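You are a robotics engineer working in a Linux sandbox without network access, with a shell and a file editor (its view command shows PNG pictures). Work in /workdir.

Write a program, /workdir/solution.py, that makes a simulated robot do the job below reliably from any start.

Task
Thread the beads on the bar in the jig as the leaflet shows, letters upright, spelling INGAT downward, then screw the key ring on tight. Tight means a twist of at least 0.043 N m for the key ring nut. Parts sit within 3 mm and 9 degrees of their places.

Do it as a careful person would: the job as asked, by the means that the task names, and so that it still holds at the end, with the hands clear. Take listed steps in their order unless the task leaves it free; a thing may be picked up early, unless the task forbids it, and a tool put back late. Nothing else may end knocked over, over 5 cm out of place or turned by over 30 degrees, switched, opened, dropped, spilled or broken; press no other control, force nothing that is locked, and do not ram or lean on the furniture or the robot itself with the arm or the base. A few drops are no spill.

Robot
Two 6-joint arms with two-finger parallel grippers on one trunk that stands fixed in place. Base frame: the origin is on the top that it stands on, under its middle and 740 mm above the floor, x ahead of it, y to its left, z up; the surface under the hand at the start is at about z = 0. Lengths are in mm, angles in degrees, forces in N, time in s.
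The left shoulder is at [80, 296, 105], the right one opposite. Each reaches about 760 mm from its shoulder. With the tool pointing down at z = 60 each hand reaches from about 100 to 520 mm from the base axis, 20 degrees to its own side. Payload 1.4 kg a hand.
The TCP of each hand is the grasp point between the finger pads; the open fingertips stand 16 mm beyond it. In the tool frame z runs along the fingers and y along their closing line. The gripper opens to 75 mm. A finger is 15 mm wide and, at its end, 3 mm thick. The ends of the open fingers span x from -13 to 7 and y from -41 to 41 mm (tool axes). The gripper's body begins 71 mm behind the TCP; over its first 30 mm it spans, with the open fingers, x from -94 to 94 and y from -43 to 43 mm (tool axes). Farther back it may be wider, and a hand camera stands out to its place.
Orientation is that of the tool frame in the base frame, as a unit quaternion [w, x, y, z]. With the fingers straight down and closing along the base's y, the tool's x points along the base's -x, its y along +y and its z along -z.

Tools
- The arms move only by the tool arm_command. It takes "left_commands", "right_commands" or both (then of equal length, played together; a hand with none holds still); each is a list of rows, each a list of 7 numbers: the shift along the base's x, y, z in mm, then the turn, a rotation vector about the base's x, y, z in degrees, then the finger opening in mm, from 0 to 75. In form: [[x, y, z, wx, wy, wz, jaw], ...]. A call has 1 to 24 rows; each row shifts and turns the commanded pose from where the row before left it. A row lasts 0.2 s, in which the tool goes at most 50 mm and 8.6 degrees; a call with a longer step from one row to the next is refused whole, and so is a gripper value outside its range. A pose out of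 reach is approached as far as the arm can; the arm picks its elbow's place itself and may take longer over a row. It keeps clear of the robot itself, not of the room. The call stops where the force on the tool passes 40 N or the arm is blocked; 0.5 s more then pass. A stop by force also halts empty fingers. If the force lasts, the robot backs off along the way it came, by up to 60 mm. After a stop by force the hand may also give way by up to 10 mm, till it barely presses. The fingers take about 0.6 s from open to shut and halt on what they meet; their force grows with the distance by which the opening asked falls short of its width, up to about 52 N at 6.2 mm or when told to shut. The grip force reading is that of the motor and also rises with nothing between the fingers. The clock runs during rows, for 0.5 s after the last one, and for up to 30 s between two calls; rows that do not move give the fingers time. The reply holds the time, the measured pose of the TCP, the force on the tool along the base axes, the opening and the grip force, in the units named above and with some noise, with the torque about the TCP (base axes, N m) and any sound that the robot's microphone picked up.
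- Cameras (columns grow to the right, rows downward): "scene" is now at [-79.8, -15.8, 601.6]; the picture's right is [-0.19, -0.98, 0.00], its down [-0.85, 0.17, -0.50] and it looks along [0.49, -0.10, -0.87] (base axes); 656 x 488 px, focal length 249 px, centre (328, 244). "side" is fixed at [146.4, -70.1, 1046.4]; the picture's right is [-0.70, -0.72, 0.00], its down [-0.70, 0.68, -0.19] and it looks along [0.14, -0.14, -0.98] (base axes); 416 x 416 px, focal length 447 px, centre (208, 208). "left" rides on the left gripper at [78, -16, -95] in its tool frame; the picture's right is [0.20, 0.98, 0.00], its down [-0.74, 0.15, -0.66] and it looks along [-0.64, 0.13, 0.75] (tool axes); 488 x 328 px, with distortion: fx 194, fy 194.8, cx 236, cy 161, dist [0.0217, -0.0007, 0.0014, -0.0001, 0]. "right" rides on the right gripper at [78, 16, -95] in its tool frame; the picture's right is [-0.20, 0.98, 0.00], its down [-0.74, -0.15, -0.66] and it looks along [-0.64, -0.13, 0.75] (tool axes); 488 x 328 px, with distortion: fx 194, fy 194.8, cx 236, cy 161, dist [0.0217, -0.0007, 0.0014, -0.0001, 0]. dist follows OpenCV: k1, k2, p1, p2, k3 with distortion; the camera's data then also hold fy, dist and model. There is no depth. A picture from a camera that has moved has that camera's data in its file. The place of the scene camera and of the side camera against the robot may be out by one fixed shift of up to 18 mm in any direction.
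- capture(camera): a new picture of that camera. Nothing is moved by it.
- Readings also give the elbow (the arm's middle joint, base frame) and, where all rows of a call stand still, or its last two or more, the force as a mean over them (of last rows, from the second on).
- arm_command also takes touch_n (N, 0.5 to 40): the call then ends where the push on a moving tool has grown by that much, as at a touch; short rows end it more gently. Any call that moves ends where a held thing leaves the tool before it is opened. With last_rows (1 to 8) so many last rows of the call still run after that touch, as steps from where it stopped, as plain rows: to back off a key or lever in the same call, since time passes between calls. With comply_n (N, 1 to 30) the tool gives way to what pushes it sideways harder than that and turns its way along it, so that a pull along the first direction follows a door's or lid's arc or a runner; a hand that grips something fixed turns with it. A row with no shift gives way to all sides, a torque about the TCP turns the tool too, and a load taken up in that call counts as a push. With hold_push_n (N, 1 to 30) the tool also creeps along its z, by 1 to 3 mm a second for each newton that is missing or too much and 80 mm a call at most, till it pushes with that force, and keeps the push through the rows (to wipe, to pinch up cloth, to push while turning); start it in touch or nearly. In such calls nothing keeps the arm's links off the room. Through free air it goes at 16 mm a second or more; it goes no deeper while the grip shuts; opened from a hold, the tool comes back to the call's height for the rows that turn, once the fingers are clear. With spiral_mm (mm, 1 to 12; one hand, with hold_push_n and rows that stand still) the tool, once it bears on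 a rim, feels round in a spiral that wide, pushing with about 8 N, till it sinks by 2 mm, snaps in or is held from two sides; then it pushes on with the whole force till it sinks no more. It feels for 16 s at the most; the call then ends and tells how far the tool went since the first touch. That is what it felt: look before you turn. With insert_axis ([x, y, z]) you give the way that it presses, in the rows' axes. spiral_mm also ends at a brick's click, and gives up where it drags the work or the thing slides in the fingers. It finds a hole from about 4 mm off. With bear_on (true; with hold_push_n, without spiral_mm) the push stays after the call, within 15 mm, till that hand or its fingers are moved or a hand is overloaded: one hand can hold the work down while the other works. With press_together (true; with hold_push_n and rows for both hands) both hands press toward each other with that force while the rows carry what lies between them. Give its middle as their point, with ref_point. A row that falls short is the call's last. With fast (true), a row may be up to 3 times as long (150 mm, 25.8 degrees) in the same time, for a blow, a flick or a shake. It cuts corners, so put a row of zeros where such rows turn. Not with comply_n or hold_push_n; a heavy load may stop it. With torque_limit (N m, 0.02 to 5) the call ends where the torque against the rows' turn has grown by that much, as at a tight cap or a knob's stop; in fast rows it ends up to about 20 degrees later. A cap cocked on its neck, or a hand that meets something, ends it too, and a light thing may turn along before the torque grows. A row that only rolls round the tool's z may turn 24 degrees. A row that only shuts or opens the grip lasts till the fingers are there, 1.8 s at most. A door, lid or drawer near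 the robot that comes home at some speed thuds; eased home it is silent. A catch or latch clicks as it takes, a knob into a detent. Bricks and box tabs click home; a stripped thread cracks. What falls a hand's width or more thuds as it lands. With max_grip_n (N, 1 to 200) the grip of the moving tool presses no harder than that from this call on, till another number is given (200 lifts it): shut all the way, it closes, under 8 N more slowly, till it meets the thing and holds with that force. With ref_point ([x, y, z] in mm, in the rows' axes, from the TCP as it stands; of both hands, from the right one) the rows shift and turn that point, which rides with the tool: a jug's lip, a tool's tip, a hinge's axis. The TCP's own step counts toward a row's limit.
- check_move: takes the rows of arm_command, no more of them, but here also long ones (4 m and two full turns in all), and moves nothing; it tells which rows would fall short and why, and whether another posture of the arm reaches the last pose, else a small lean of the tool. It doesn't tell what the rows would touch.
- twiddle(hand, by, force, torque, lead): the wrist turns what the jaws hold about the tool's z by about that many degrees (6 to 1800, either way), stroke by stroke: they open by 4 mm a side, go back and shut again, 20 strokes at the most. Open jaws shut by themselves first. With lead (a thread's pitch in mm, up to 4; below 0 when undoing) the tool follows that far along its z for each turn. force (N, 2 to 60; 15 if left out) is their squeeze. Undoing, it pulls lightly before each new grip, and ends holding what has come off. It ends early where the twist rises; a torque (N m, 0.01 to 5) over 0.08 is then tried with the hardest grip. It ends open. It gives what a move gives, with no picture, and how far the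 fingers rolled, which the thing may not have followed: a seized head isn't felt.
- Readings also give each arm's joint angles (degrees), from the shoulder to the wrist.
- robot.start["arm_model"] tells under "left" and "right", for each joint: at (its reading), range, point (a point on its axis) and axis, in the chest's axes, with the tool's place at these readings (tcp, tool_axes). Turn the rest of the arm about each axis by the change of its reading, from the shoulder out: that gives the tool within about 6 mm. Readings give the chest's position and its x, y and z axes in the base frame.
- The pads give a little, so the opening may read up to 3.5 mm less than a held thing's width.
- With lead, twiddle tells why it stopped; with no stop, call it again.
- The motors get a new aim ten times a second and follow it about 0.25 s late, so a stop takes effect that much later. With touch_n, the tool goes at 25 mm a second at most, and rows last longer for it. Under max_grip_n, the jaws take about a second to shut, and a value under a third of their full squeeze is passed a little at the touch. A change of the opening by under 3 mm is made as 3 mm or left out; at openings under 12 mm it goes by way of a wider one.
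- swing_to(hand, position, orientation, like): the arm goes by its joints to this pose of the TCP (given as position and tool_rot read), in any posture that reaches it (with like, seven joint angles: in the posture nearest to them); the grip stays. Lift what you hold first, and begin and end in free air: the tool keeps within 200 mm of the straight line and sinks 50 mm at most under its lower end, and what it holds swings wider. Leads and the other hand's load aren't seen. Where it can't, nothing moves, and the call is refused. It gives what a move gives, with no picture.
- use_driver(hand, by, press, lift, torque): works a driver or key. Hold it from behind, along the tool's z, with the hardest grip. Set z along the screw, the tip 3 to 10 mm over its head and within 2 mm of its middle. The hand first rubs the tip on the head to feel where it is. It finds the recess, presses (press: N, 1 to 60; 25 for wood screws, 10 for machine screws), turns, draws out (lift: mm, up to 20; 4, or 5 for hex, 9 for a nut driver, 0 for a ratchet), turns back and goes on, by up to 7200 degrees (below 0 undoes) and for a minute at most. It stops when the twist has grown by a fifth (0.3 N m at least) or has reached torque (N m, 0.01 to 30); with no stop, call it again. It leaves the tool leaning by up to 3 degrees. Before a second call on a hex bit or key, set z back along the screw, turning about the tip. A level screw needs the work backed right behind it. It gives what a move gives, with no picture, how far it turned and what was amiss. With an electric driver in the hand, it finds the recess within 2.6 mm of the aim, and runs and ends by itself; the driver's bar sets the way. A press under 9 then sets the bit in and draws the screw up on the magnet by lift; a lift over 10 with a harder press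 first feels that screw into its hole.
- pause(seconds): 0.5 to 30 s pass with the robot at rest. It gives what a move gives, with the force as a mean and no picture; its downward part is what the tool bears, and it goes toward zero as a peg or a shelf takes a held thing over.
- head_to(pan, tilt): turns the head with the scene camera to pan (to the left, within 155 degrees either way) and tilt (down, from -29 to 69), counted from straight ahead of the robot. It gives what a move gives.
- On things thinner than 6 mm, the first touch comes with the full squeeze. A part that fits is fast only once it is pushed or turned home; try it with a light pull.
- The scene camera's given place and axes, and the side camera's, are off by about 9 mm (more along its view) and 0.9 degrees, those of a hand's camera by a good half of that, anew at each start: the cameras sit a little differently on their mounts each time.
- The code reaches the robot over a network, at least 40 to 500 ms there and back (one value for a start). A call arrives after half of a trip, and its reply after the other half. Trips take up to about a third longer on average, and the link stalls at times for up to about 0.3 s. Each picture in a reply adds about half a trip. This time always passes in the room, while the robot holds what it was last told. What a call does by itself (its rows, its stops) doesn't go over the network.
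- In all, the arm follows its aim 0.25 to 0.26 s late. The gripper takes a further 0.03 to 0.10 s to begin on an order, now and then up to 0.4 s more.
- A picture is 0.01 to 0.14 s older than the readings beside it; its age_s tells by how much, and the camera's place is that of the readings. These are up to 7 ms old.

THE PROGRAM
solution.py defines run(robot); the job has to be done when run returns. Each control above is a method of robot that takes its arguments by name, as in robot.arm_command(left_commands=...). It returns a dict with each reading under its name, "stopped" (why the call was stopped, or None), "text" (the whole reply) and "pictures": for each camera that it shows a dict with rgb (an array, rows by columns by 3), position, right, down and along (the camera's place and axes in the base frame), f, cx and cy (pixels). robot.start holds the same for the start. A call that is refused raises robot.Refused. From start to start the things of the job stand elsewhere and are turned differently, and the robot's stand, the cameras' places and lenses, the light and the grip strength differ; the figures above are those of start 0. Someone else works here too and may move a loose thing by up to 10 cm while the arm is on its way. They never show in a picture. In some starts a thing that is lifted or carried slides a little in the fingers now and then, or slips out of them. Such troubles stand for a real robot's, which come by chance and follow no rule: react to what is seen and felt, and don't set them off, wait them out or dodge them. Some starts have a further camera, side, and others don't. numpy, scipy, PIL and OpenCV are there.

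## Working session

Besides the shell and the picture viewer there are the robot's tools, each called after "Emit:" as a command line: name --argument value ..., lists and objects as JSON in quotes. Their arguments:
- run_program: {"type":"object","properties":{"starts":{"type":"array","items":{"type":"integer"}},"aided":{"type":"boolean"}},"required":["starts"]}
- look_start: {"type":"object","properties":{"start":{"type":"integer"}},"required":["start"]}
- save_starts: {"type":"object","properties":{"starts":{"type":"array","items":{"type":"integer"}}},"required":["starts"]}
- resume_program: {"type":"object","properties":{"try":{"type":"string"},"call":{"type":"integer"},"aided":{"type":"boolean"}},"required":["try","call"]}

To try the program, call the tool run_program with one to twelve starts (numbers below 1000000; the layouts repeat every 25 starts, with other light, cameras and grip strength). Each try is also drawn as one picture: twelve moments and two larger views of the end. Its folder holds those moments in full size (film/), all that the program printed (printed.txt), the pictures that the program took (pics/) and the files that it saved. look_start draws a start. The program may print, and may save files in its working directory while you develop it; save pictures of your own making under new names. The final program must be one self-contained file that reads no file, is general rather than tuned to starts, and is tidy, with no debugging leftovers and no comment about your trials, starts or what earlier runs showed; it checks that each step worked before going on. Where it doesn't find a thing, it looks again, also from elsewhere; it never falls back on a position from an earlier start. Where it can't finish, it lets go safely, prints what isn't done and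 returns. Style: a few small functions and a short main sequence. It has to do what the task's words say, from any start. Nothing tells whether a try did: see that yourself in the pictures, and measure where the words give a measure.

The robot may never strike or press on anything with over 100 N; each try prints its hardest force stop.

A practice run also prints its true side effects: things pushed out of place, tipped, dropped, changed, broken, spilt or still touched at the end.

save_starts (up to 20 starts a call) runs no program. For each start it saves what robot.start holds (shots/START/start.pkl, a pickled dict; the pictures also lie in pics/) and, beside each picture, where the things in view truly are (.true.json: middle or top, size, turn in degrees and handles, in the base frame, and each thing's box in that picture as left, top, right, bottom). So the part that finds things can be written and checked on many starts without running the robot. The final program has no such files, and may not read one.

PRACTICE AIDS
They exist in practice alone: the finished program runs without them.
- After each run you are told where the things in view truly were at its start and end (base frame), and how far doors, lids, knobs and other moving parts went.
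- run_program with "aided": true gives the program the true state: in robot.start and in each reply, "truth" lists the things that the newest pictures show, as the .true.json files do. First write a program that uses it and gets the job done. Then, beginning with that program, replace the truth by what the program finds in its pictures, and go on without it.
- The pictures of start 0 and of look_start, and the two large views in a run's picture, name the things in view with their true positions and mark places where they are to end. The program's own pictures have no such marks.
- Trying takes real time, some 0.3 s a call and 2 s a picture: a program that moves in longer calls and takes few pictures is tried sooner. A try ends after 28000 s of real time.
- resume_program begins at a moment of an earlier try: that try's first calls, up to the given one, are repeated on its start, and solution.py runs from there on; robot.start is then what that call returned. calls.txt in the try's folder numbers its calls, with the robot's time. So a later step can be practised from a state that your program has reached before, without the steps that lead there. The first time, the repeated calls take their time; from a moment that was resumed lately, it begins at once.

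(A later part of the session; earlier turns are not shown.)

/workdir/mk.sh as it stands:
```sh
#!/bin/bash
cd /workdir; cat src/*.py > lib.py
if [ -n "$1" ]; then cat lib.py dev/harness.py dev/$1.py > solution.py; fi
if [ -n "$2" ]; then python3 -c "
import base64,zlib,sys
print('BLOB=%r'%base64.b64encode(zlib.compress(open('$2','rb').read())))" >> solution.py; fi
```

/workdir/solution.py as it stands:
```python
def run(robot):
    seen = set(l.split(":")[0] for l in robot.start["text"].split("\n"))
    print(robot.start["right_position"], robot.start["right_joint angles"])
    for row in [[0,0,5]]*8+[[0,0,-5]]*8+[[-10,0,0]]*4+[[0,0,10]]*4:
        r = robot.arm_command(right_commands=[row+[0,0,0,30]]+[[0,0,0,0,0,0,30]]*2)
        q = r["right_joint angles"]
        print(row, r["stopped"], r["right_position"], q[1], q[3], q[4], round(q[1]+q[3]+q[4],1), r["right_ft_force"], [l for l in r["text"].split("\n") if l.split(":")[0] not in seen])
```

```bash
cd /workdir && ./mk.sh && cp lib.py solution.py && md5sum solution.py && wc -l solution.py src/*.py && cat src/30_arm.py
```

```text
288b838e534ff9c6eff6296f4dcee19a  solution.py
  1661 solution.py
   131 src/00_head.py
    61 src/10_kin.py
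   237 src/20_view.py
   206 src/30_arm.py
   122 src/50_parts.py
   155 src/55_sight.py
   159 src/60_bench.py
   150 src/65_find.py
   126 src/70_plan.py
   147 src/80_handle.py
    72 src/82_stack.py
    63 src/85_screw.py
    32 src/90_main.py
  3322 total
# ---------------------------------------------------------------- arms

ARM_FOOT = np.array([38.0, 102, 68])
FINGERTIPS = np.array([[5.7, -39.05, 16], [5.7, 39.05, 16]])
FINGER = np.array([[-6, 0, 17], [7, 0, 17], [7, 4, 17], [-6, 4, 17],
                   [-60, 0, -62], [14, 0, -62], [14, 34, -62], [-60, 34, -62.0]])
RAIL = lattice([-60, 16], [-75, 75], [-60, -85])
MIRROR = np.array([[1, 1, 1, 1], [1, -1, 1, 1]])
FINGER_BALLS = np.array([[3.5, 1, 12.5, 3.5], [-3, 1, 12.5, 3.5], [2, 2, 2, 6], [-10, 2, 2, 6],
                         [1, 4, -13, 9], [-16, 4, -13, 9], [-1, 7, -33, 13], [-27, 7, -33, 13],
                         [-2, 17, -60, 18], [-30, 17, -58, 21], [-56, 16, -62, 18], [-80, 16, -68, 16]])
HAND_BALLS = np.array([[-24, 25, -82, 23], [-24, -25, -82, 23], [-66, 25, -86, 25], [-66, -25, -86, 25],
                       [-44, 0, -118, 33], [-44, 0, -166, 40], [0, 6, -116, 12], [25, 9, -115, 12],
                       [50, 12, -114, 12], [85, 16, -108, 21], [-4, 0, -78, 20.0]])
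LINK_SHARES = np.vstack([np.linspace(*np.eye(4)[i:i + 2], 6)[1:] for i in (0, 1)] + [[0, 0, 0.5, 0.5]])
USUAL_ERRORS = np.array([[0, 0, 0, 0, 0, 0], [0, 0, 0, 0, 0, 0], [0, 0.6, -0.6, 0.9, -0.6, 0], [0] * 6])
ROW_UNITS = np.repeat([0.1, 0.01], 3)
ERROR_SIZES = np.array([[20, 20, 10, 1, 1, 1], [0.5, 1, 1, 4, 1, 2], [0.5] * 6, [4, 4, 10, 0.5, 0.5, 0.5]])


class Arm:
    """One arm: its calibration, its camera, and moves that make up for the joints' friction."""

    def __init__(self, robot, side, board):
        self.robot, self.side = robot, side
        self.foot = pose(at=(60, 300 if side == "left" else -300, 0))
        self.stand = inv(board) @ self.foot
        self.command = None
        self.read(robot.start)
        self.jaw, self.extra = 75.0, np.zeros((2, 6))
        self.eye = View(robot.start["pictures"][side])
        self.mount = inv(self.foot @ tool_of(self.q)) @ self.eye.pose
        self.errors, self.rest, self.fixes = USUAL_ERRORS, np.zeros(6), []
        self.brightest, self.tips, self.balance = self.eye.grey, None, 0
        self.load, self.held = None, None

    def read(self, reply):
        rot = Rotation.from_quat(np.roll(reply[self.side + "_tool_rot"], -1)).as_matrix()
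        tool = inv(self.foot) @ pose(rot, reply[self.side + "_position"])
        self.q = joints_of(tool)
        self.opening, self.twist = reply[self.side + "_opening"], reply[self.side + "_torque"][2]
        self.stopped = reply.get("stopped") or "out of reach" in reply.get("text", "") and "out of reach"
        if self.stopped or self.command is None:
            self.command = tool

    def model(self, q, errors):
        """The true poses of the tool, and the camera's in the tool's frame."""
        stand, offset, sag, mount = errors
        return (moved(self.stand, stand) @ tool_of(q + offset + sag * loads(q)),
                self.mount @ moved(np.eye(4), mount))

    def tool(self, q=None):
        return moved(self.model(self.q if q is None else q, self.errors)[0], self.rest)

    def camera(self, tools):
        return tools @ self.mount @ moved(np.eye(4), self.errors[3])

    def joints(self, tools):
        """The joint angles that bring the tool truly to poses; far beyond the stops if out of reach."""
        stand, offset, sag, _ = self.errors
        q = joints_of(inv(moved(self.stand, stand)) @ moved(tools, -self.rest))
        return q - offset - sag * loads(q - offset) - 999.0 * (q[..., 2:3] < STRETCHED)

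    def heading(self, places):
        """The direction from the arm's foot to places, in degrees."""
        way = np.asarray(places)[..., :2] - self.stand[:2, 3]
        return np.degrees(np.arctan2(way[..., 1], way[..., 0]))

    def margin(self):
        """The room to keep around the arm, which is less once it is calibrated."""
        return 18 if len(self.fixes) > 2 else 45

    def calibrate(self):
        """Fits the errors of stand, joints and camera mount to the fixed pictures."""
        q, cameras, weights = map(np.array, zip(*self.fixes[:15], *self.fixes[15:][-45:]))

        def misses(flat):
            tools, mount = self.model(q, flat.reshape(4, 6))
            tips = []
            if self.tips is not None:
                self.eye.pose = mount
                tips = (self.eye.pixels(FINGERTIPS) - self.tips).ravel()
            return np.r_[(weights @ change(tools @ mount, cameras)[..., None]).ravel(),
                         np.repeat(tips, 8), (flat - USUAL_ERRORS.ravel()) / ERROR_SIZES.ravel()]

        self.errors = least_squares(misses, self.errors.ravel(), loss="soft_l1", f_scale=2,
                                    x_scale=ERROR_SIZES.ravel(), ftol=1e-3).x.reshape(4, 6)

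    def look(self):
        """A picture by the hand's camera, in its true pose if the grid shows."""
        view = View(self.robot.capture(camera=self.side)["pictures"][self.side])
        view.pose = self.camera(np.eye(4))
        view.hide(RAIL)
        for sign in (1, -1):
            view.hide((FINGER + Y * self.opening / 2) * [1, sign, 1])
        if self.opening > 74:
            self.brightest = np.maximum(self.brightest, view.grey)
        view.pose = self.camera(self.tool())
        try:
            weight = fix_on_grid(view, max(2.0, 15 / (1 + len(self.fixes))))
        except Trouble:
            view.fixed = False
            return view
        if len(self.fixes) < 15 or abs(self.q - self.fixes[-1][0]).max() > 8:
            self.fixes.append((self.q, view.pose, weight))
            self.calibrate()
        tool, mount = self.model(self.q, self.errors)
        self.rest, view.fixed = change(tool, view.pose @ inv(mount)), True
        return view

    def play(self, aims, step=30.0, **options):
        """Commands the tool through joint angles, by so many mm a row; tells whether it got through."""
        rows, last = [], joints_of(self.command)
        for aim in np.clip(aims, LOW_STOP + 0.5, HIGH_STOP - 0.5):
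            rough = np.diff(tool_of(np.linspace(last, aim, 9))[:, :3, 3], axis=0)
            count = max(norm(rough, axis=1).max() * 8 / step, abs(aim - last).sum() / 8.4)
            for frame in tool_of(np.linspace(last, aim, int(count) + 2)[1:]):
                row = np.round(change(self.command, frame) / ROW_UNITS) * ROW_UNITS
                self.command = moved(self.command, row)
                rows.append(row.tolist() + [self.jaw])
            last = aim
        for first in range(0, len(rows), 24):
            self.read(self.robot.arm_command(**{self.side + "_commands": rows[first:first + 24]}, **options))
            if self.stopped:
                return False
        return True

    def send(self, path, step=30.0, **options):
        """Goes through joint angles. The aims lead by what friction takes, and relax at the end."""
        aims, here, ways = [], self.q, np.zeros(6)
        for q in path:
            ways, here = np.where(abs(q - here) > 0.02, np.sign(q - here), ways), q
            aims.append(q + ways * (friction(q) + np.where(ways > 0, *self.extra)))
        if not self.play(aims + [aims[-1]] * 3 + [here], step, **options):
            return False
        short = np.clip(ways * (here - self.q), -0.5, 0.5)
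        self.extra = np.clip(self.extra + 0.7 * short * [ways > 0, ways < 0], -0.5, 0.7)
        return True

    def settle(self, target, allowed, frame=np.eye(4), tries=12):
        """Brings a frame that rides on the tool to a pose; gives the miss as a multiple of the allowed.

        Every joint that moves lands a little at random, so each try moves as few as will do.
        """
        for _ in range(tries):
            here = self.tool() @ frame
            miss = change(here, target) / allowed
            if norm(miss) < 1:
                break
            effect = change(here, self.tool(self.q + np.eye(6)) @ frame) / allowed
            choices = lattice(*[[0, 1]] * 6)[1:]
            effects = choices[..., None] * effect
            steps = np.linalg.solve(effects @ effects.swapaxes(1, 2) + 0.02 * np.eye(6),
                                    (effects @ miss)[..., None])[..., 0]
            scatter = 0.09 * norm(effect, axis=1)
            cost = norm(steps @ effect - miss, axis=1) ** 2 + choices @ scatter ** 2
            if not self.send([self.q + steps[cost.argmin()]], step=12):
                break
        return norm(change(self.tool() @ frame, target) / allowed)

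    def glide(self, target, speed=8.0, **options):
        """Takes the tool in a straight line to a pose, by so many mm a row."""
        here = self.tool()
        way = change(here, target)
        count = int(max(norm(way[:3]) / speed, norm(way[3:]) / 6)) + 1
        path = self.joints(moved(here, np.outer(np.arange(1, count + 1) / count, way)))
        if leeway(path).min() < -12:
            raise Trouble("out of the %s arm's reach" % self.side)
        return self.send(path, **options)

    def grip(self, jaw, force=15.0):
        """Sets the fingers' opening; gives the one that they reach."""
        self.jaw = float(jaw)
        self.read(self.robot.arm_command(**{self.side + "_commands": [[0.0] * 6 + [self.jaw]] * 2},
                                         max_grip_n=force))
        return self.opening

    def holds(self):
        return self.jaw == 0 and self.opening > 8

    def base(self):
        """The pose of the robot's base frame."""
        return moved(self.stand, self.errors[0]) @ inv(self.foot)

    def hand(self, jaw):
        """Centres and radii of balls that cover the hand; the first eight cover the fingers' ends."""
        fingers = ((FINGER_BALLS + [0, jaw / 2, 0, 0])[:, None] * MIRROR).reshape(-1, 4)
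        balls = np.vstack([fingers, HAND_BALLS * MIRROR[int(self.side == "left")]])
        return balls[:, :3], balls[:, 3]

    def balls(self, q, jaw):
        """The same for the whole arm at joint angles."""
        centres, radii = self.hand(jaw)
        bones = apply(moved(self.stand, self.errors[0]), LINK_SHARES @ skeleton(q))
        return np.concatenate([apply(self.tool(q), centres), bones], -2), np.r_[radii, [45] * len(LINK_SHARES)]

    def own_gap(self, q, jaw):
        """The room between the hand and the arm's own foot and upper arm."""
        centres, radii = self.hand(jaw)
        shoulder, elbow = np.moveaxis(skeleton(q)[..., :2, None, :], -3, 0)
        centres, way = apply(tool_of(q), centres), (elbow - shoulder) / UPPER_ARM
        along = np.clip(((centres - shoulder) * way).sum(-1, keepdims=True), 0, UPPER_ARM)
        gaps = np.minimum(norm(centres - shoulder - along * way, axis=-1) - 48, box_gap(centres, 0, ARM_FOOT))
        return (gaps - radii).min(-1)
```

```bash
cd /workdir && cat src/00_head.py src/10_kin.py src/60_bench.py
```

```text
"""Threads the charm's beads on the bar in the jig and screws the key ring on.

The grid on the bead board gives each hand picture its true pose. From such pictures the
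arms are calibrated, and all places are kept in the board's frame (mm; z = 0 on the table,
y toward the leaflet). A pose is a 4 x 4 matrix.
"""
import itertools
from collections import namedtuple
from contextlib import suppress

import cv2
import numpy as np
from numpy.linalg import inv, norm
from scipy.optimize import least_squares
from scipy.spatial.distance import cdist
from scipy.spatial.transform import Rotation

# From the bar's foot up, as on the leaflet: colour, shape and letter.
CHARM = [("red", "flower", ""), ("purple", "cube", "T"), ("blue", "cube", "A"), ("green", "cube", "G"),
         ("yellow", "cube", "N"), ("pink", "cube", "I"), ("white", "round", ""), ("steel", "nut", "")]
SPARES = [("orange", "cube", "S"), ("teal", "cube", "E")]

X, Y, Z = np.eye(3)
BOARD_HALF, BOARD_TOP = np.array([280.0, 115.0]), 8.0
JIG_HALF, JIG_TOP = np.array([35.0, 25.0]), 30.0
BAR, BAR_TOP = np.array([0.0, -20.0]), 142.0
FOOT_TOP, BEAD = 35.0, 14.0
CUSHION, WALL = np.array([220.0, -45.0]), 385.0
LEAFLET_HALF, LEAFLET_DEPTH, LEAFLET_BACK, LEAFLET_HEIGHT = 210.0, 135.0, 193.0, 265.0


class Trouble(Exception):
    """A step did not work out."""


# ---------------------------------------------------------------- geometry

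def pose(rot=np.eye(3), at=(0, 0, 0)):
    rot, at = np.asarray(rot, float), np.asarray(at, float)
    out = np.zeros(np.broadcast_shapes(rot.shape[:-2], at.shape[:-1]) + (4, 4))
    out[..., :3, :3], out[..., :3, 3], out[..., 3, 3] = rot, at, 1
    return out


def turn(vector):
    """The rotation matrices of rotation vectors in degrees."""
    vector = np.asarray(vector, float)
    rots = Rotation.from_rotvec(np.radians(vector.reshape(-1, 3))).as_matrix()
    return rots.reshape(vector.shape + (3,))


def spin(axis, degrees):
    return turn(np.multiply.outer(degrees, axis))


def turn_of(frames):
    """The rotation vectors of poses or rotation matrices, in degrees."""
    rots = Rotation.from_matrix(frames[..., :3, :3].reshape(-1, 3, 3))
    return rots.as_rotvec(degrees=True).reshape(frames.shape[:-2] + (3,))


def shifted(frames, by):
    return pose(frames[..., :3, :3], frames[..., :3, 3] + by)


def change(old, new):
    """Shift and turn from one pose to another, as in a row of arm_command."""
    return np.concatenate([(new - old)[..., :3, 3], turn_of(new @ inv(old))], -1)


def moved(frames, by):
    """Poses after such a change."""
    return pose(turn(by[..., 3:]) @ frames[..., :3, :3], frames[..., :3, 3] + by[..., :3])


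def apply(frames, points):
    at = frames[..., :3, 3] if np.ndim(points) == 1 else frames[..., None, :3, 3]
    return np.asarray(points, float) @ frames[..., :3, :3].swapaxes(-1, -2) + at


def span(low, high, step):
    return np.linspace(low, high, int(np.ceil(abs(high - low) / step)) + 1)


def lattice(*axes):
    return np.stack(np.meshgrid(*axes, indexing="ij"), -1).reshape(-1, len(axes)).astype(float)


def circle(radius, height, count=24):
    return spin(Z, np.arange(count) * 360 / count) @ [radius, 0, height]


def outline(half, step):
    """Points along a level rectangle's sides, and their outward normals."""
    points, normals = [], []
    for axis, sign in itertools.product((0, 1), (1, -1)):
        normal, along = sign * np.eye(3)[axis], np.eye(3)[1 - axis]
        for s in span(3 - half[1 - axis], half[1 - axis] - 3, step):
            points.append(normal * half[axis] + along * s)
            normals.append(normal)
    return np.array(points), np.array(normals)


def block(half, top):
    """The corners of a box that stands on the table."""
    return lattice([-1, 1], [-1, 1], [0, 1]) * [*half, top]


def box_gap(points, middle, half):
    beyond = abs(points - middle) - half
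    return norm(np.maximum(beyond, 0), axis=-1) + np.minimum(beyond.max(-1), 0)


def pole_gap(points, place, radius, top):
    aside, above = norm(points[..., :2] - place, axis=-1) - radius, points[..., 2] - top
    return np.hypot(np.maximum(aside, 0), np.maximum(above, 0)) + np.minimum(np.maximum(aside, above), 0)


def ground(places):
    """The height of the table, the board or the jig under places."""
    x, y = places[..., 0], places[..., 1]
    on_board = np.minimum(BOARD_HALF[0] - abs(x), BOARD_HALF[1] - abs(y))
    on_jig = np.minimum(JIG_HALF[0] - abs(x - BAR[0]), JIG_HALF[1] - abs(y - BAR[1]))
    return np.maximum(BOARD_TOP * np.clip(on_board - 0.5, 0, 1), JIG_TOP * np.clip(on_jig - 1.5, 0, 1))


def ground_gap(points):
    return np.minimum.reduce([points[..., 2], box_gap(points, 0, [*BOARD_HALF, BOARD_TOP]),
                              box_gap(points, [*BAR, 0], [*JIG_HALF, JIG_TOP]) - 1])


# ---------------------------------------------------------------- kinematics

UPPER_ARM, FOREARM, WRIST_DROP = 264.0, 252.24, 74.0
CROOK, STRETCHED = 13.76, 25.0
SHOULDER, WRIST = np.array([20.0, 0, 105]), np.array([-44.0, 0, -166.25])
DOWN = np.diag([-1.0, 1, -1])
LOW_STOP = np.array([-125.0, -45, 2, -88, -88, -118])
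HIGH_STOP = np.array([125.0, 118, 175, 88, 88, 118])


def skeleton(q):
    """Shoulder, elbow, forearm's end and wrist in the frame of the arm's foot."""
    lean = np.radians(np.cumsum(q[..., 1:4], -1) - [0, CROOK, 0])
    links = np.stack([np.sin(lean), 0 * lean, np.cos(lean)], -1) * [[UPPER_ARM], [FOREARM], [WRIST_DROP]]
    points = SHOULDER + np.cumsum(np.concatenate([0 * links[..., :1, :], links], -2), -2)
    return points @ spin(Z, -q[..., 0])


def tool_of(q):
    """The tool's pose in the frame of the arm's foot."""
    rot = (spin(Z, q[..., 0]) @ spin(Y, q[..., 1:4].sum(-1) - 180) @ spin(X, -q[..., 4])
           @ spin(Z, -q[..., 5]) @ DOWN)
    return pose(rot, skeleton(q)[..., 3, :] - rot @ WRIST)


def joints_of(tool):
    """The joint angles for poses of the tool; the arm is stretched toward those out of reach."""
    wrist = apply(tool, WRIST)
    pan = np.arctan2(wrist[..., 1], wrist[..., 0])
    rot = spin(Z, -np.degrees(pan)) @ tool[..., :3, :3] @ DOWN
    pitch = np.arctan2(rot[..., 0, 2], rot[..., 2, 2])
    out = norm(wrist[..., :2], axis=-1) - SHOULDER[0] + WRIST_DROP * np.sin(pitch)
    up = wrist[..., 2] - SHOULDER[2] + WRIST_DROP * np.cos(pitch)
    cosine = (out ** 2 + up ** 2 - UPPER_ARM ** 2 - FOREARM ** 2) / (2 * UPPER_ARM * FOREARM)
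    bend = np.arccos(np.clip(cosine, -1, 1))
    lift = np.arctan2(out, up) - np.arctan2(FOREARM * np.sin(bend), UPPER_ARM + FOREARM * np.cos(bend))
    q = np.degrees(np.stack([pan, lift, bend, pitch - lift - bend + np.pi,
                             np.arcsin(np.clip(rot[..., 1, 2], -1, 1)),
                             np.arctan2(-rot[..., 1, 0], rot[..., 1, 1])], -1))
    return q + [0, 0, CROOK, -CROOK, 0, 0]


def leeway(q):
    """Degrees to the nearest stop, beyond what friction takes."""
    return np.minimum(q - LOW_STOP, HIGH_STOP - q).min(-1) - 1.5


def loads(q):
    """How much the arm's weight bears on each joint, roughly from -1 to 1."""
    lean = np.radians(np.cumsum(q[..., 1:4], -1))
    sine, sideways, none = np.sin(lean), np.radians(q[..., 4]), 0 * q[..., 0]
    hand = sine[..., 2] * (1 + np.cos(sideways)) / 2
    return np.stack([none, (sine[..., 0] + sine[..., 1]) / 2, sine[..., 1] + 0.3 * hand - 1, hand,
                     -np.sin(sideways) * np.cos(lean[..., 2]), none], -1)


def friction(q):
    """By how many degrees each joint trails its aim."""
    return np.array([0.52, 0.2 + 1.7 * abs(loads(q)[1]), 0.95, 0.85, 0.95, 0.78])


# ---------------------------------------------------------------- the bench and ways across it

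def see_board(robot):
    """The board's pose in the base frame, and a scene view in the board's frame."""
    reply = robot.start
    for pan in (0, -30, 30, 0):
        scene = View(reply["pictures"]["scene"])
        board, score = find_board(scene)
        if score > 175:
            scene.pose = inv(board) @ scene.pose
            return board, scene
        robot.head_to(pan=pan, tilt=55)
        reply = robot.capture(camera="scene")
    raise Trouble("the bead board is not to be found")


class Bench:
    """What stands where, and how the arms keep clear of it."""

    def __init__(self, robot):
        board, scene = see_board(robot)
        self.leaflet = find_leaflet(scene)
        self.arms = sorted((Arm(robot, side, board) for side in ("left", "right")),
                           key=lambda arm: norm(arm.stand[:2, 3] - BAR))
        self.parts, self.threaded = [Part(*one) for one in CHARM + SPARES], 0
        self.dice, self.failed_grasps = np.random.default_rng(0), []

    def other(self, arm):
        return self.arms[arm is self.arms[0]]

    def next_place(self):
        """Where the middle of the next bead comes to rest on the bar."""
        return np.array([*BAR, FOOT_TOP + BEAD * (self.threaded + 0.5)])

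    def leaflet_gap(self, points):
        x, y, z = np.moveaxis(apply(inv(self.leaflet), points), -1, 0)
        lean = np.arctan2(LEAFLET_DEPTH, LEAFLET_HEIGHT)
        return np.maximum.reduce([z * np.sin(lean) - y * np.cos(lean), abs(x) - LEAFLET_HALF - 5,
                                  z - LEAFLET_HEIGHT, y - LEAFLET_BACK + 0.2 * z]) - 4

    def gaps(self, points, arm, but=None):
        """The distances from points to all that an arm must not touch, but for one part."""
        other, from_base = self.other(arm), apply(inv(arm.base()), points)
        gaps = [self.leaflet_gap(points), WALL - points[..., 1], pole_gap(points, CUSHION, 11, 18),
                pole_gap(from_base, 0, 55, 25), pole_gap(from_base, 0, 38, 700),
                box_gap(from_base, other.foot[:3, 3], ARM_FOOT), pole_gap(from_base, other.foot[:2, 3], 60, 130),
                pole_gap(points, BAR, 10, FOOT_TOP + BEAD * min(self.threaded, 7))]
        if but != "bar":
            gaps.append(pole_gap(points, BAR, 3, BAR_TOP))
        balls = [part.balls() for part in self.parts if part is not but and part.pose is not None]
        centres, radii = other.balls(other.q, other.jaw)
        centres, radii = (np.concatenate(both) for both in zip((centres, radii + 30), *balls))
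        apart = cdist(points.reshape(-1, 3), centres) - radii
        return np.minimum.reduce(gaps + [apart.min(1).reshape(points.shape[:-1])])

    def clearance(self, arm, q, jaw, but=None):
        """The room around an arm at joint angles; at a part, its fingertips may go low."""
        centres, radii = arm.balls(q, jaw)
        below = ground_gap(centres) - radii
        tips = below[..., :8]
        below[..., :8] = np.maximum(4 * tips - 1, 0.8 * tips + 2.2) if but else tips - 15
        return np.minimum(np.minimum(self.gaps(centres, arm, but) - radii, below).min(-1), 4 * arm.own_gap(q, jaw))

    def route(self, start, goal, is_free):
        """A way between joint angles. Trees grow from both ends, through ever wider detours, till they meet."""
        def link(tree, q):
            for way in (tree[0], min(tree, key=lambda way: norm(way[-1] - q))):
                if is_free(way[-1], q):
                    tree.append(way + [q])
                    return way

        widths, trees = np.linspace(0.1, 1.6, 500)[:, None] ** 0.7, ([[start]], [[goal]])
        detours = [0, -20, 0, -10, 0, 0] + self.dice.normal(size=(500, 6)) * [12, 18, 22, 20, 15, 25]
        vias = start + self.dice.uniform(-0.1, 1.1, widths.shape) * (goal - start) + widths * detours
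        for q in [goal, *vias[leeway(vias) > 2]]:
            there, back = (is_free(q, q) and link(tree, q) for tree in trees)
            if there and back:
                return there[1:] + [q] + back[::-1]

    def travel(self, arm, goal):
        """Moves an arm to joint angles. Toward the ends of the way, it may have as little room as there."""
        def is_free(one, other, count=6):
            q = np.linspace(one, other, count)
            room = (ends_room + 0.15 * cdist(tool_of(q)[:, :3, 3], tool_of(ends)[:, :3, 3])).min(1)
            return (all(self.clearance(arm, q, jaw) >= np.minimum(room, arm.margin()))
                    and (count > abs(other - one).max() * 1.5 or is_free(one, other, 3 * count)))

        if leeway(goal) < -3:
            raise Trouble("out of the %s arm's reach" % arm.side)
        jaw, ends = max(arm.jaw, arm.opening), np.array([arm.q, goal])
        ends_room = self.clearance(arm, ends, jaw) - 2
        route = self.route(*ends, is_free)
        if not route:
            raise Trouble("no free way for the %s arm" % arm.side)
        if not arm.send(np.repeat(route, 2, 0)[:-1], step=15 if arm.load else 30):
            raise Trouble("the %s arm was stopped: %s" % (arm.side, arm.stopped))

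    def ease(self, arm, tools, jaw, but=None):
        """How comfortably an arm takes poses of its tool; below zero where it cannot."""
        q = arm.joints(tools)
        ease = np.minimum(leeway(q), 8)
        some = ease > 0
        if some.any():
            ease[some] = np.minimum(ease[some], self.clearance(arm, q[some], jaw, but) - 1)
        return ease

    def viewpoint(self, arm, spot, far, aside, slant):
        """Joint angles from which an arm's camera sees a spot from above, at least so far off.

        If it can, the hand turns aside from the arm's direction and pitches by the given angles.
        """
        heading, pitch, side, farther = self.dice.uniform([-120, -45, -20, 1], [120, 50, 20, 2.2], (4000, 4)).T
        rots = spin(Z, arm.heading(spot) + heading) @ spin(Y, -pitch) @ spin(X, side) @ DOWN
        cameras = arm.camera(pose(rots))
        sights = cameras[:, :3, :3] @ [0, -0.3, 0.95]
        q = arm.joints(pose(rots, spot - cameras[:, :3, 3] - sights * far * farther[:, None]))
        lines = spot - sights[:, None] * span(30, 140, 10)[:, None]
        blocked = np.minimum(self.gaps(lines, arm), ground_gap(lines)).min(1) < 9
        cost = 100 * farther + np.maximum(pitch - slant, 3 * (slant - pitch)) + 80 * blocked
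        cost += 0.1 * abs(q - arm.q).sum(1) if aside is None else abs(heading - aside)
        for best in sorted(np.flatnonzero(leeway(q) > 3), key=cost.take):
            if all(self.clearance(arm, q[best], jaw) > arm.margin() for jaw in (0, arm.jaw)):
                return q[best]
        raise Trouble("the %s arm cannot look there" % arm.side)

    def clutter(self, arm):
        """The corners of convex bodies that hide the board or the table from an arm's camera."""
        yield block([9, 9], FOOT_TOP + BEAD * min(self.threaded, 6)) + [*BAR, 0]
        yield block([3, 3], BAR_TOP + 2) + [*BAR, 0]
        yield block([10, 10], 18) + [*CUSHION, 0]
        yield apply(arm.base(), block([35, 35], 500))
        yield apply(self.leaflet, [[x, share * LEAFLET_DEPTH - 3, share * LEAFLET_HEIGHT]
                                   for x in (-LEAFLET_HALF - 5, LEAFLET_HALF + 5) for share in (0, 1)])
        for one in self.arms:
            yield apply(arm.base() @ one.foot, block(ARM_FOOT[:2] + 8, 15))
            yield apply(arm.base() @ one.foot, block([40, 40], 130))

    def look(self, arm):
        """A picture by an arm's camera, with its colours, and with where bare board and table show."""
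        view = arm.look()
        view.clutter = np.any([view.hidden] + [view.covered(thing) for thing in self.clutter(arm)], 0)
        view.jig = view.covered(block(JIG_HALF + 1, JIG_TOP + 1) + [*BAR, 0])
        view.board = view.covered(block(BOARD_HALF - 1, BOARD_TOP)[1::2]) & ~view.clutter & ~view.jig
        view.table = ~view.covered(block(BOARD_HALF + 1, BOARD_TOP)) & ~view.clutter & ~view.jig
        red, green, blue = np.moveaxis(cv2.GaussianBlur(np.log(view.rgb + 5), (0, 0), 0.6), -1, 0)
        tint = red - green + 1j * (blue - green)
        if view.fixed:
            arm.balance = np.median(tint[view.board].real) + 1j * np.median(tint[view.board].imag)
        view.tint = (tint - arm.balance).astype(np.complex64)
        ratios = [view.tint / one + 1e-6 for one in TINTS.values()]
        unlike = [abs(np.angle(ratio)) + 0.3 * abs(np.log(abs(ratio))) for ratio in ratios]
        view.colours = np.uint8(np.argmin(unlike, 0))
        return view

    def look_at(self, arm, spot, far, aside=None, slant=0):
        self.travel(arm, self.viewpoint(arm, np.asarray(spot, float), far, aside, slant))
        return self.look(arm)
```

```bash
cd /workdir && cat src/65_find.py src/70_plan.py src/80_handle.py
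```

```text
# ---------------------------------------------------------------- finding the parts

SURVEY = [(0, -20), (-70, -60), (-220, -60), (-220, 60), (-70, 60), (70, 60), (220, 60), (220, -60), (70, -60)]
FOLDED = [-25, 110, 80, 0, 0]
SEEN, CLEAR, SURE = 0.7, 1.2, 1.5


def calibrate(bench, arm):
    """Looks all over the board, so that the arm learns its errors; gives the views."""
    arm.jaw, views = 75.0, []
    for count, spot in enumerate(SURVEY * 3):
        with suppress(Trouble):
            views.append(bench.look_at(arm, [*spot, 0], 230 if arm.fixes else 300))
            if count + 1 >= len(SURVEY) and len(arm.fixes) > 3:
                arm.tips = find_fingertips(arm.brightest)
                arm.calibrate()
                return [view for view in views + [bench.look(arm)] if view.fixed]
    raise Trouble("the %s hand's camera does not find the board's grid" % arm.side)


def recognise(bench, part, view, place, perch=0):
    """How well a part shows near a place in a view, and its pose there. Of pale parts, the likelier wins."""
    def match(one):
        sighted = sighting(view, one, place)
        found = fit(one, place, perch, [sighted], bench.dice)
        return support(one, found, sighted), found

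    shows, found = match(part)
    if part.colour not in TINTS and SEEN < shows < 2:
        rivals = [one for one in bench.parts[bench.threaded:] if one.colour not in TINTS and one is not part]
        shows *= all(match(one)[0] < max(shows, SURE) for one in rivals)
    return shows, found


def locate(bench, part, views):
    """Sets a part's pose if it shows in one of the views."""
    spots = sorted((blob for view in views for blob in blobs(view, part)), key=lambda blob: -blob[0])
    best = SEEN
    for _, place, view in spots[:8]:
        shows, found = recognise(bench, part, view, place)
        if shows > best:
            best, part.sightings, part.perch = shows, [], 0
            part.put(found)
        if best > SURE:
            break
    return best > SEEN


def leave_leaflet(bench, arm):
    """Draws a hand that stands close beside the leaflet out sideways, so that it cannot hook its edge."""
    centres, radii = arm.balls(arm.q, arm.jaw)
    if (bench.leaflet_gap(centres) - radii).min() < 0:
        outward = X * np.sign((arm.tool() - bench.leaflet)[0, 3])
        arm.glide(shifted(arm.tool(), 90 * outward + 30 * Z))


def fold(bench, arm):
    """Folds an arm up, turned as far outward as the wall allows."""
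    for pan in (50, 0, -20):
        folded = np.r_[pan * np.sign(arm.foot[1, 3]), FOLDED]
        if abs(arm.q - folded).max() < 6:
            return
        with suppress(Trouble):
            if bench.clearance(arm, folded, 75) > 30:
                return bench.travel(arm, folded)


def get_ready(bench, arm):
    """Folds the other arm away; the first time, calibrates this one and notes where the parts lie."""
    fold(bench, bench.other(arm))
    if arm.tips is None:
        views = calibrate(bench, arm)
        for part in bench.parts[bench.threaded:]:
            locate(bench, part, views)


def examine(bench, part, view):
    """Fits a part's pose to a new view, and to earlier ones unless it has moved; tells how well it shows."""
    shows, found = recognise(bench, part, view, part.pose[:3, 3], part.perch)
    if shows < SEEN:
        return 0
    sighted, doubt = sighting(view, part, found[:3, 3]), 4 if shows > SURE else 8
    still = norm((found - part.pose)[:3, 3]) < doubt or support(part, part.pose, sighted) > 0.3 * shows
    part.sightings = (part.sightings[:2] + part.sightings[2:][-1:] if still else []) + [sighted]
    if part.sightings[1:]:
        found = fit(part, (found + part.pose)[:3, 3] / 2, part.perch, part.sightings, bench.dice)
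    part.put(found)
    return shows


def is_gone(part, view):
    return part.pose is None or evidence(part, part.pose[None], sighting(view, part, part.pose[:3, 3]))[0, 0] < -0.25


def note_others(bench, part, view):
    """Looks for those other parts that are no longer where they were, or cannot be since this one lies there."""
    for other in bench.parts[bench.threaded + 1:]:
        if is_gone(other, view):
            locate(bench, other, [view])
        if other.pose is not None and cdist(other.balls()[0], part.balls()[0]).min() < 9:
            other.pose = None


def note_perch(part, sights):
    """Raises a part to where two lines of sight cross, if that is well over the ground: it lies on something."""
    eyes, places = np.swapaxes(sights, 0, 1)
    shares = np.linalg.lstsq((places - eyes).T * [1, -1], eyes[1] - eyes[0], rcond=None)[0]
    one, other = eyes + shares[:, None] * (places - eyes)
    crossed = pose(part.pose[:3, :3], (one + other) / 2)
    perch = (crossed - part.grounded(crossed))[2, 3]
    if norm(one - other) < 3 and 7 < perch < 25 and norm(eyes[1] - eyes[0]) > 60:
        part.pose, part.perch, part.sightings = crossed, perch, []


def inspect(bench, arm, part):
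    """Looks closely at a part from two sides, following it if it lies elsewhere; tells how well it shows."""
    part.sightings, best, sights = [], 0, []
    for aside in (-45, 45, 0, -70, 70):
        view = bench.look_at(arm, part.pose[:3, 3], 150, aside, 18 if part.shape == "cube" else 0)
        shows = examine(bench, part, view)
        best = max(best, shows)
        if shows and part.sightings[1:]:
            note_others(bench, part, view)
            break
        if shows or locate(bench, part, [view]):
            sights.append([view.pose[:3, 3], part.pose[:3, 3]])
            if sights[1:] and not part.perch:
                note_perch(part, sights[-2:])
        elif aside >= 0 and not part.sightings:
            break
    return best if part.sightings else 0


def find(bench, arm, part):
    """Gets a close look at a part; where it is not, searches in ever wider circles.

    A faint likeness is accepted only after all places were searched for a clear one.
    """
    last = np.zeros(3) if part.pose is None else part.pose[:3, 3] * [1, 1, 0]
    spots = sorted(lattice(span(-360, 360, 120), [-170, -60, 50, 130], [0]), key=lambda spot: norm(spot - last))
    for need, spot in itertools.product((CLEAR, SEEN), [last] + spots):
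        with suppress(Trouble):
            if part.pose is not None and inspect(bench, arm, part) > need:
                return
        part.pose = None
        with suppress(Trouble):
            locate(bench, part, [bench.look_at(arm, spot, 250)])
    raise Trouble("the %s is not to be found" % part.name)


# ---------------------------------------------------------------- planning

Plan = namedtuple("Plan", "ease grasp jaw end threads", defaults=[-np.inf, None, None, None, False])
NEXT_PITCHES = ([15, 20, 25], [-45, 55], [-135, 140])
HOVER = 40 * Z
FINGER_END = lattice([-6, 7], [-15, 15], [16.5])
SPARE, EASY = 13, 2
# Beads are set this many degrees ahead of square, since tightening turns the bar a little in the jig.
LEAD = 3


def raised(part, grasps):
    """Grasps of a part where it lies, moved up as far as the fingertips need to clear the ground."""
    tips = apply(part.pose @ grasps, FINGER_END)
    lack = (ground(part.pose[:3, 3]) + part.perch + 1.5 - tips[..., 2]).max(-1)
    return inv(part.pose) @ shifted(part.pose @ grasps, np.outer(np.maximum(lack, 0), Z))


def reach_ease(bench, arm, part, tools, jaw):
    """How easily an arm comes down to poses with its fingers around a part; less so where that has failed."""
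    ease = np.full(tools.shape[:-2], -99.0)
    for rise in (0, 0.5, 1):
        some = (tools[..., 2, 2] < -0.4) & (abs(tools[..., 2, 1]) < 0.6) & ((ease > 0) | (rise == 0))
        if some.any():
            now = bench.ease(arm, shifted(tools[some], rise * HOVER), jaw, part)
            ease[some] = np.minimum(now, ease[some]) if rise else now
    ease -= 20 * abs(tools[..., 2, 1])
    for failed in bench.failed_grasps:
        ease[(ease > 0) & (norm((tools - failed) * [40, 40, 40, 1], axis=(-2, -1)) < 25)] *= 0.4
    return ease


def plan_threading(bench, arm, part):
    """The best way to take an upright part to the bar's tip."""
    if part.pose[2, 2] < 0.999 or arm is not bench.arms[0]:
        return Plan()
    jaw = part.width + SPARE
    grasps = raised(part, part.grasps(span(20, 25, 5) if part.shape == "nut" else span(10, 35, 5)))
    taking = reach_ease(bench, arm, part, part.pose @ grasps, jaw)
    step = {"cube": 90, "flower": 60}.get(part.shape, 30)
    ends = pose(spin(Z, range(LEAD, 360, step)), [*BAR, BAR_TOP + 7])
    tools = ends[:, None] @ grasps
    giving = np.minimum(*(bench.ease(arm, shifted(tools, rise * Z), jaw, "bar") for rise in (22, -7)))
    ease = np.minimum(taking, giving)
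    end, grasp = np.unravel_index((ease - 9 * abs(grasps[:, 2, 0])).argmax(), ease.shape)
    return Plan(ease[end, grasp], grasps[grasp], jaw, ends[end], True)


def free_spots(bench, arm, part):
    """Roomy places on the board, near to the arm that threads and within this arm's reach."""
    spots = lattice(span(-240, 240, 20), span(-85, 85, 17), [BOARD_TOP + 7])
    far, main = (norm(spots[:, :2] - one.stand[:2, 3], axis=1) for one in (arm, bench.arms[0]))
    room = np.minimum(bench.gaps(spots, arm, part), norm(spots[:, :2] - BAR, axis=1) - 50)
    worth = np.minimum(room, 45) - 0.1 * abs(main - 320) - 0.2 * np.maximum(far - 400, 0)
    return spots[np.argsort(worth + bench.dice.normal(0, 4, len(spots)))[-14:]]


def plan_setting_down(bench, arm, part, grasps, taking, jaw, flips):
    """The best move to a pose on the board that is at most so many flips from upright."""
    picked, pitch = lattice(np.flatnonzero(taking > EASY * (taking > EASY).any()), span(-40, 45, 5)).T
    if not len(picked):
        return Plan()
    grasps, taking = grasps[picked.astype(int)], taking[picked.astype(int)]
    rests, tipping = part.resting(facing(0 * pitch, pitch) @ inv(grasps))
    chance = 8.0 ** -part.flips(rests) * ((tipping < 16) & (part.flips(rests) <= flips)) + 1e-9
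    tries = bench.dice.choice(len(pitch), 1500, p=chance / chance.sum())
    places = bench.dice.choice(free_spots(bench, arm, part), len(tries))
    heading = arm.heading(places) + bench.dice.uniform(-115, 115, len(tries))
    grasps, tipping = grasps[tries], tipping[tries]
    ends = shifted(part.grounded(facing(heading, pitch[tries], places) @ inv(grasps)), 0.7 * Z)
    ease = np.minimum(taking[tries], reach_ease(bench, arm, part, ends @ grasps, jaw))
    rests, worth = part.resting(ends)[0], ease - 200
    for count, pitches in enumerate(NEXT_PITCHES):
        some = np.flatnonzero((part.flips(rests) == count) & (ease > 0))
        some = some[np.argsort(0.2 * tipping[some] - ease[some])[:40]]
        if len(some):
            tools = rests[some, None] @ part.grasps(np.union1d(pitches, np.add(pitches, 180 * part.reversible)))
            then = reach_ease(bench, bench.arms[0], part, tools, part.width + SPARE).max(1)
            worth[some] = (ease[some] + then - 0.2 * tipping[some] - 30 * count
                           - 70 * (np.minimum(ease[some], then - 1) < EASY))
    best = worth.argmax()
    return Plan(ease[best], grasps[best], jaw, ends[best])


def plan_moving(bench, arm, part):
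    """The best way to take a part by its sides and set it down nearer to upright."""
    jaw = part.width + SPARE
    grasps = part.grasps(span(-175, 180, 5))
    tools = part.pose @ grasps
    grasps = raised(part, grasps[(abs(tools[:, 2, 1]) < 0.35) & (tools[:, 2, 2] < -0.4)])
    grasps = np.vstack([grasps, inv(part.pose) @ shifted(part.pose @ grasps, 2 * Z)])
    taking = reach_ease(bench, arm, part, part.pose @ grasps, jaw) - np.repeat([0, 3], len(grasps) // 2)
    return plan_setting_down(bench, arm, part, grasps, taking, jaw, part.flips(part.pose))


def plan_pinching(bench, arm, part):
    """The best way to pinch a part that is hard to get at from any side, and move it to more room."""
    pitch, aside, higher = lattice(span(-40, 45, 5), [-4, 0, 4], [0, 3]).T
    best = (-np.inf,)
    for heading in range(0, 360, 10):
        along, across = spin(Z, heading).T[:2]
        points = part.hull @ part.pose[:3, :3].T
        reach = points[abs(points @ along) < 8] @ across
        middle = part.pose[:3, 3] + across * (reach.max() + reach.min()) / 2
        tools = facing(heading + 0 * pitch, pitch, middle + np.outer(aside, along) + np.outer(higher, Z))
        jaw = np.ptp(reach) + SPARE - 4
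        taking = reach_ease(bench, arm, part, tools, jaw) - abs(aside) / 4 - higher / 3
        askew = 1 - abs(across @ part.pose[:3, :3]).max()
        if taking.max() - 5 * askew > best[0] and (part.shape != "nut" or askew < 0.02):
            best = taking.max() - 5 * askew, inv(part.pose) @ tools, taking, jaw
    return plan_setting_down(bench, arm, part, *best[1:], 2) if best[1:] else Plan()


def best_plan(bench, arm, part):
    """The most direct plan that is easy enough, or else the easiest."""
    plans = []
    for planner in (plan_threading, plan_moving, plan_pinching):
        plans.append(planner(bench, arm, part))
        if plans[-1].ease > EASY:
            break
    plan = max(plans, key=lambda plan: plan.ease)
    if plan.ease <= 0:
        raise Trouble("there is no way to take the " + part.name)
    return plan


# ---------------------------------------------------------------- handling

AROUND, OVER_TIP, ON_BAR = np.array([[1.2, 1.2, 1.2, 2.5, 2.5, 4], [0.6, 0.6, 1.5, 3, 3, 5], [1, 1, 1.5, 3, 3, 5]])
TRIES_AT_TIP = 1.3 * np.array([0 * X, X, -X, Y, -Y])


def approach(bench, arm, part, plan):
    """Brings the open fingers down over a part; tells whether the plan still suits what shows from there."""
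    planned, arm.jaw = part.pose, plan.jaw
    bench.travel(arm, arm.joints(shifted(planned @ plan.grasp, HOVER)))
    for rise in (8, None):
        view = bench.look(arm)
        if not examine(bench, part, view) and is_gone(part, view):
            raise Trouble("the %s has moved" % part.name)
        if part.shape == "round":
            part.put(part.pose @ pose(spin(Z, turn_of(inv(part.pose) @ planned)[2])))
        if norm(change(planned, part.pose) / np.repeat([6, 14], 3)) > 1:
            arm.glide(shifted(planned @ plan.grasp, HOVER))
            return False
        if rise:
            arm.glide(shifted(part.pose @ plan.grasp, rise * Z))
    return True


def take(bench, arm, part, plan):
    """Grips the part between the fingers and lifts it."""
    if arm.settle(part.pose @ plan.grasp, AROUND) > 2.5:
        raise Trouble("the fingers do not get around the " + part.name)
    opening = arm.grip(0)
    if not arm.holds() or plan.threads and abs(opening + 0.6 - part.width) > 1.5:
        raise Trouble("the fingers do not close well on the " + part.name)
    bench.look(arm)
    held = inv(arm.tool()) @ part.pose
    held[:3, :3] = turn(np.degrees(np.cross(held[:3, :3] @ plan.grasp[:3, 1], Y))) @ held[:3, :3]
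    held[1, 3] = inv(plan.grasp)[1, 3]
    arm.load, arm.held, part.pose, part.sightings, part.perch = part, held, None, [], 0
    if not arm.glide(shifted(arm.tool(), HOVER)):
        raise Trouble("the %s did not come up" % part.name)


def carry(bench, arm, goal):
    """Takes the part in the fingers to a pose, and gets the hand's bearings there."""
    bench.travel(arm, arm.joints(goal @ inv(arm.held)))
    bench.look(arm)
    if not arm.holds():
        raise Trouble("the %s slipped out" % arm.load.name)


def release(arm, jaw, rise):
    arm.grip(jaw)
    arm.load = None
    arm.glide(shifted(arm.tool(), rise * Z))


def set_down(bench, arm, plan):
    part = arm.load
    end = shifted(part.grounded(plan.end @ plan.grasp @ arm.held), 0.5 * Z)
    carry(bench, arm, shifted(end, HOVER))
    arm.glide(shifted(end, 6 * Z) @ inv(arm.held))
    bench.look(arm)
    arm.settle(end, np.array([4, 4, 1, 3, 3, 6]), arm.held, tries=3)
    part.put(part.resting(arm.tool() @ arm.held)[0])
    release(arm, plan.jaw, HOVER[2])


def slip_over_tip(arm, end, depths):
    """Lowers the part in the fingers on the bar's tip; tells whether it sinks so deep."""
    bottom = arm.held @ pose(at=-7 * Z)
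    arm.settle(shifted(end, -4.5 * Z), OVER_TIP, bottom)
    for depth in depths:
        goal = shifted(end, -(7 + depth) * Z)
        if arm.settle(goal, ON_BAR, bottom, tries=3) > 9 or (arm.tool() @ bottom - goal)[2, 3] > 2.2:
            return False
    return True


def thread(bench, arm, plan):
    """Slips the part in the fingers over the bar's tip, feeling for its hole, and lets it go."""
    part = arm.load
    carry(bench, arm, shifted(plan.end, 16 * Z))
    for offset in TRIES_AT_TIP @ spin(Z, -arm.heading(BAR)):
        arm.glide(shifted(plan.end, offset + 8 * Z) @ inv(arm.held))
        bench.look(arm)
        if slip_over_tip(arm, shifted(plan.end, offset), [4] if part.shape == "nut" else [4, 10]):
            part.put(arm.tool() @ arm.held)
            return release(arm, plan.jaw, 38)
        if not arm.holds():
            break
    raise Trouble("the %s does not go on the bar" % part.name)


def free_hand(bench, arm):
    """After a mishap, puts down what a hand holds and takes it up out of the way."""
    part = arm.load
    for rise in (25, 0, 0):
        with suppress(Trouble):
            if part and arm.holds():
                arm.glide(shifted(arm.tool(), rise * Z))
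                grasps, jaw = inv(arm.held)[None], arm.opening + SPARE
                return set_down(bench, arm, plan_setting_down(bench, arm, part, grasps, np.array([8.0]), jaw, 2))
    if arm.load:
        part.put(part.resting(arm.tool() @ arm.held)[0])
    with suppress(Trouble):
        release(arm, max(arm.jaw, 30), 25)


def pick_up(bench, arm, part):
    """Gets a part into the fingers; gives the plan by which it is held."""
    for _ in range(3):
        plan = best_plan(bench, arm, part)
        bench.failed_grasps.append(part.pose @ plan.grasp)
        if approach(bench, arm, part, plan):
            take(bench, arm, part, plan)
            bench.failed_grasps.pop()
            return plan
    raise Trouble("the %s does not lie still" % part.name)


def choose_arm(bench, part, mishaps):
    """The arm that threads; but after each two mishaps the other one, unless it stands too far off."""
    arm, helper = bench.arms
    place = np.zeros(2) if part.pose is None else part.pose[:2, 3]
    return helper if mishaps % 3 == 2 and norm(place - helper.stand[:2, 3]) < 600 else arm


def bring_to_bar(bench, part):
    """Works on a part, setting it upright if need be, till it has left the fingers over the bar's tip."""
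    mishaps = 0
    for _ in range(16):
        arm = choose_arm(bench, part, mishaps)
        try:
            get_ready(bench, arm)
            find(bench, arm, part)
            plan = pick_up(bench, arm, part)
            (thread if plan.threads else set_down)(bench, arm, plan)
            mishaps = 0
        except Trouble as trouble:
            print("Trying again: %s." % trouble)
            mishaps += 1
            free_hand(bench, arm)
        if part.pose is None and mishaps > 3:
            break
        if part.pose is not None and norm(part.pose[:2, 3] - BAR) < 10:
            return
    raise Trouble("the %s does not get to the bar" % part.name)
```

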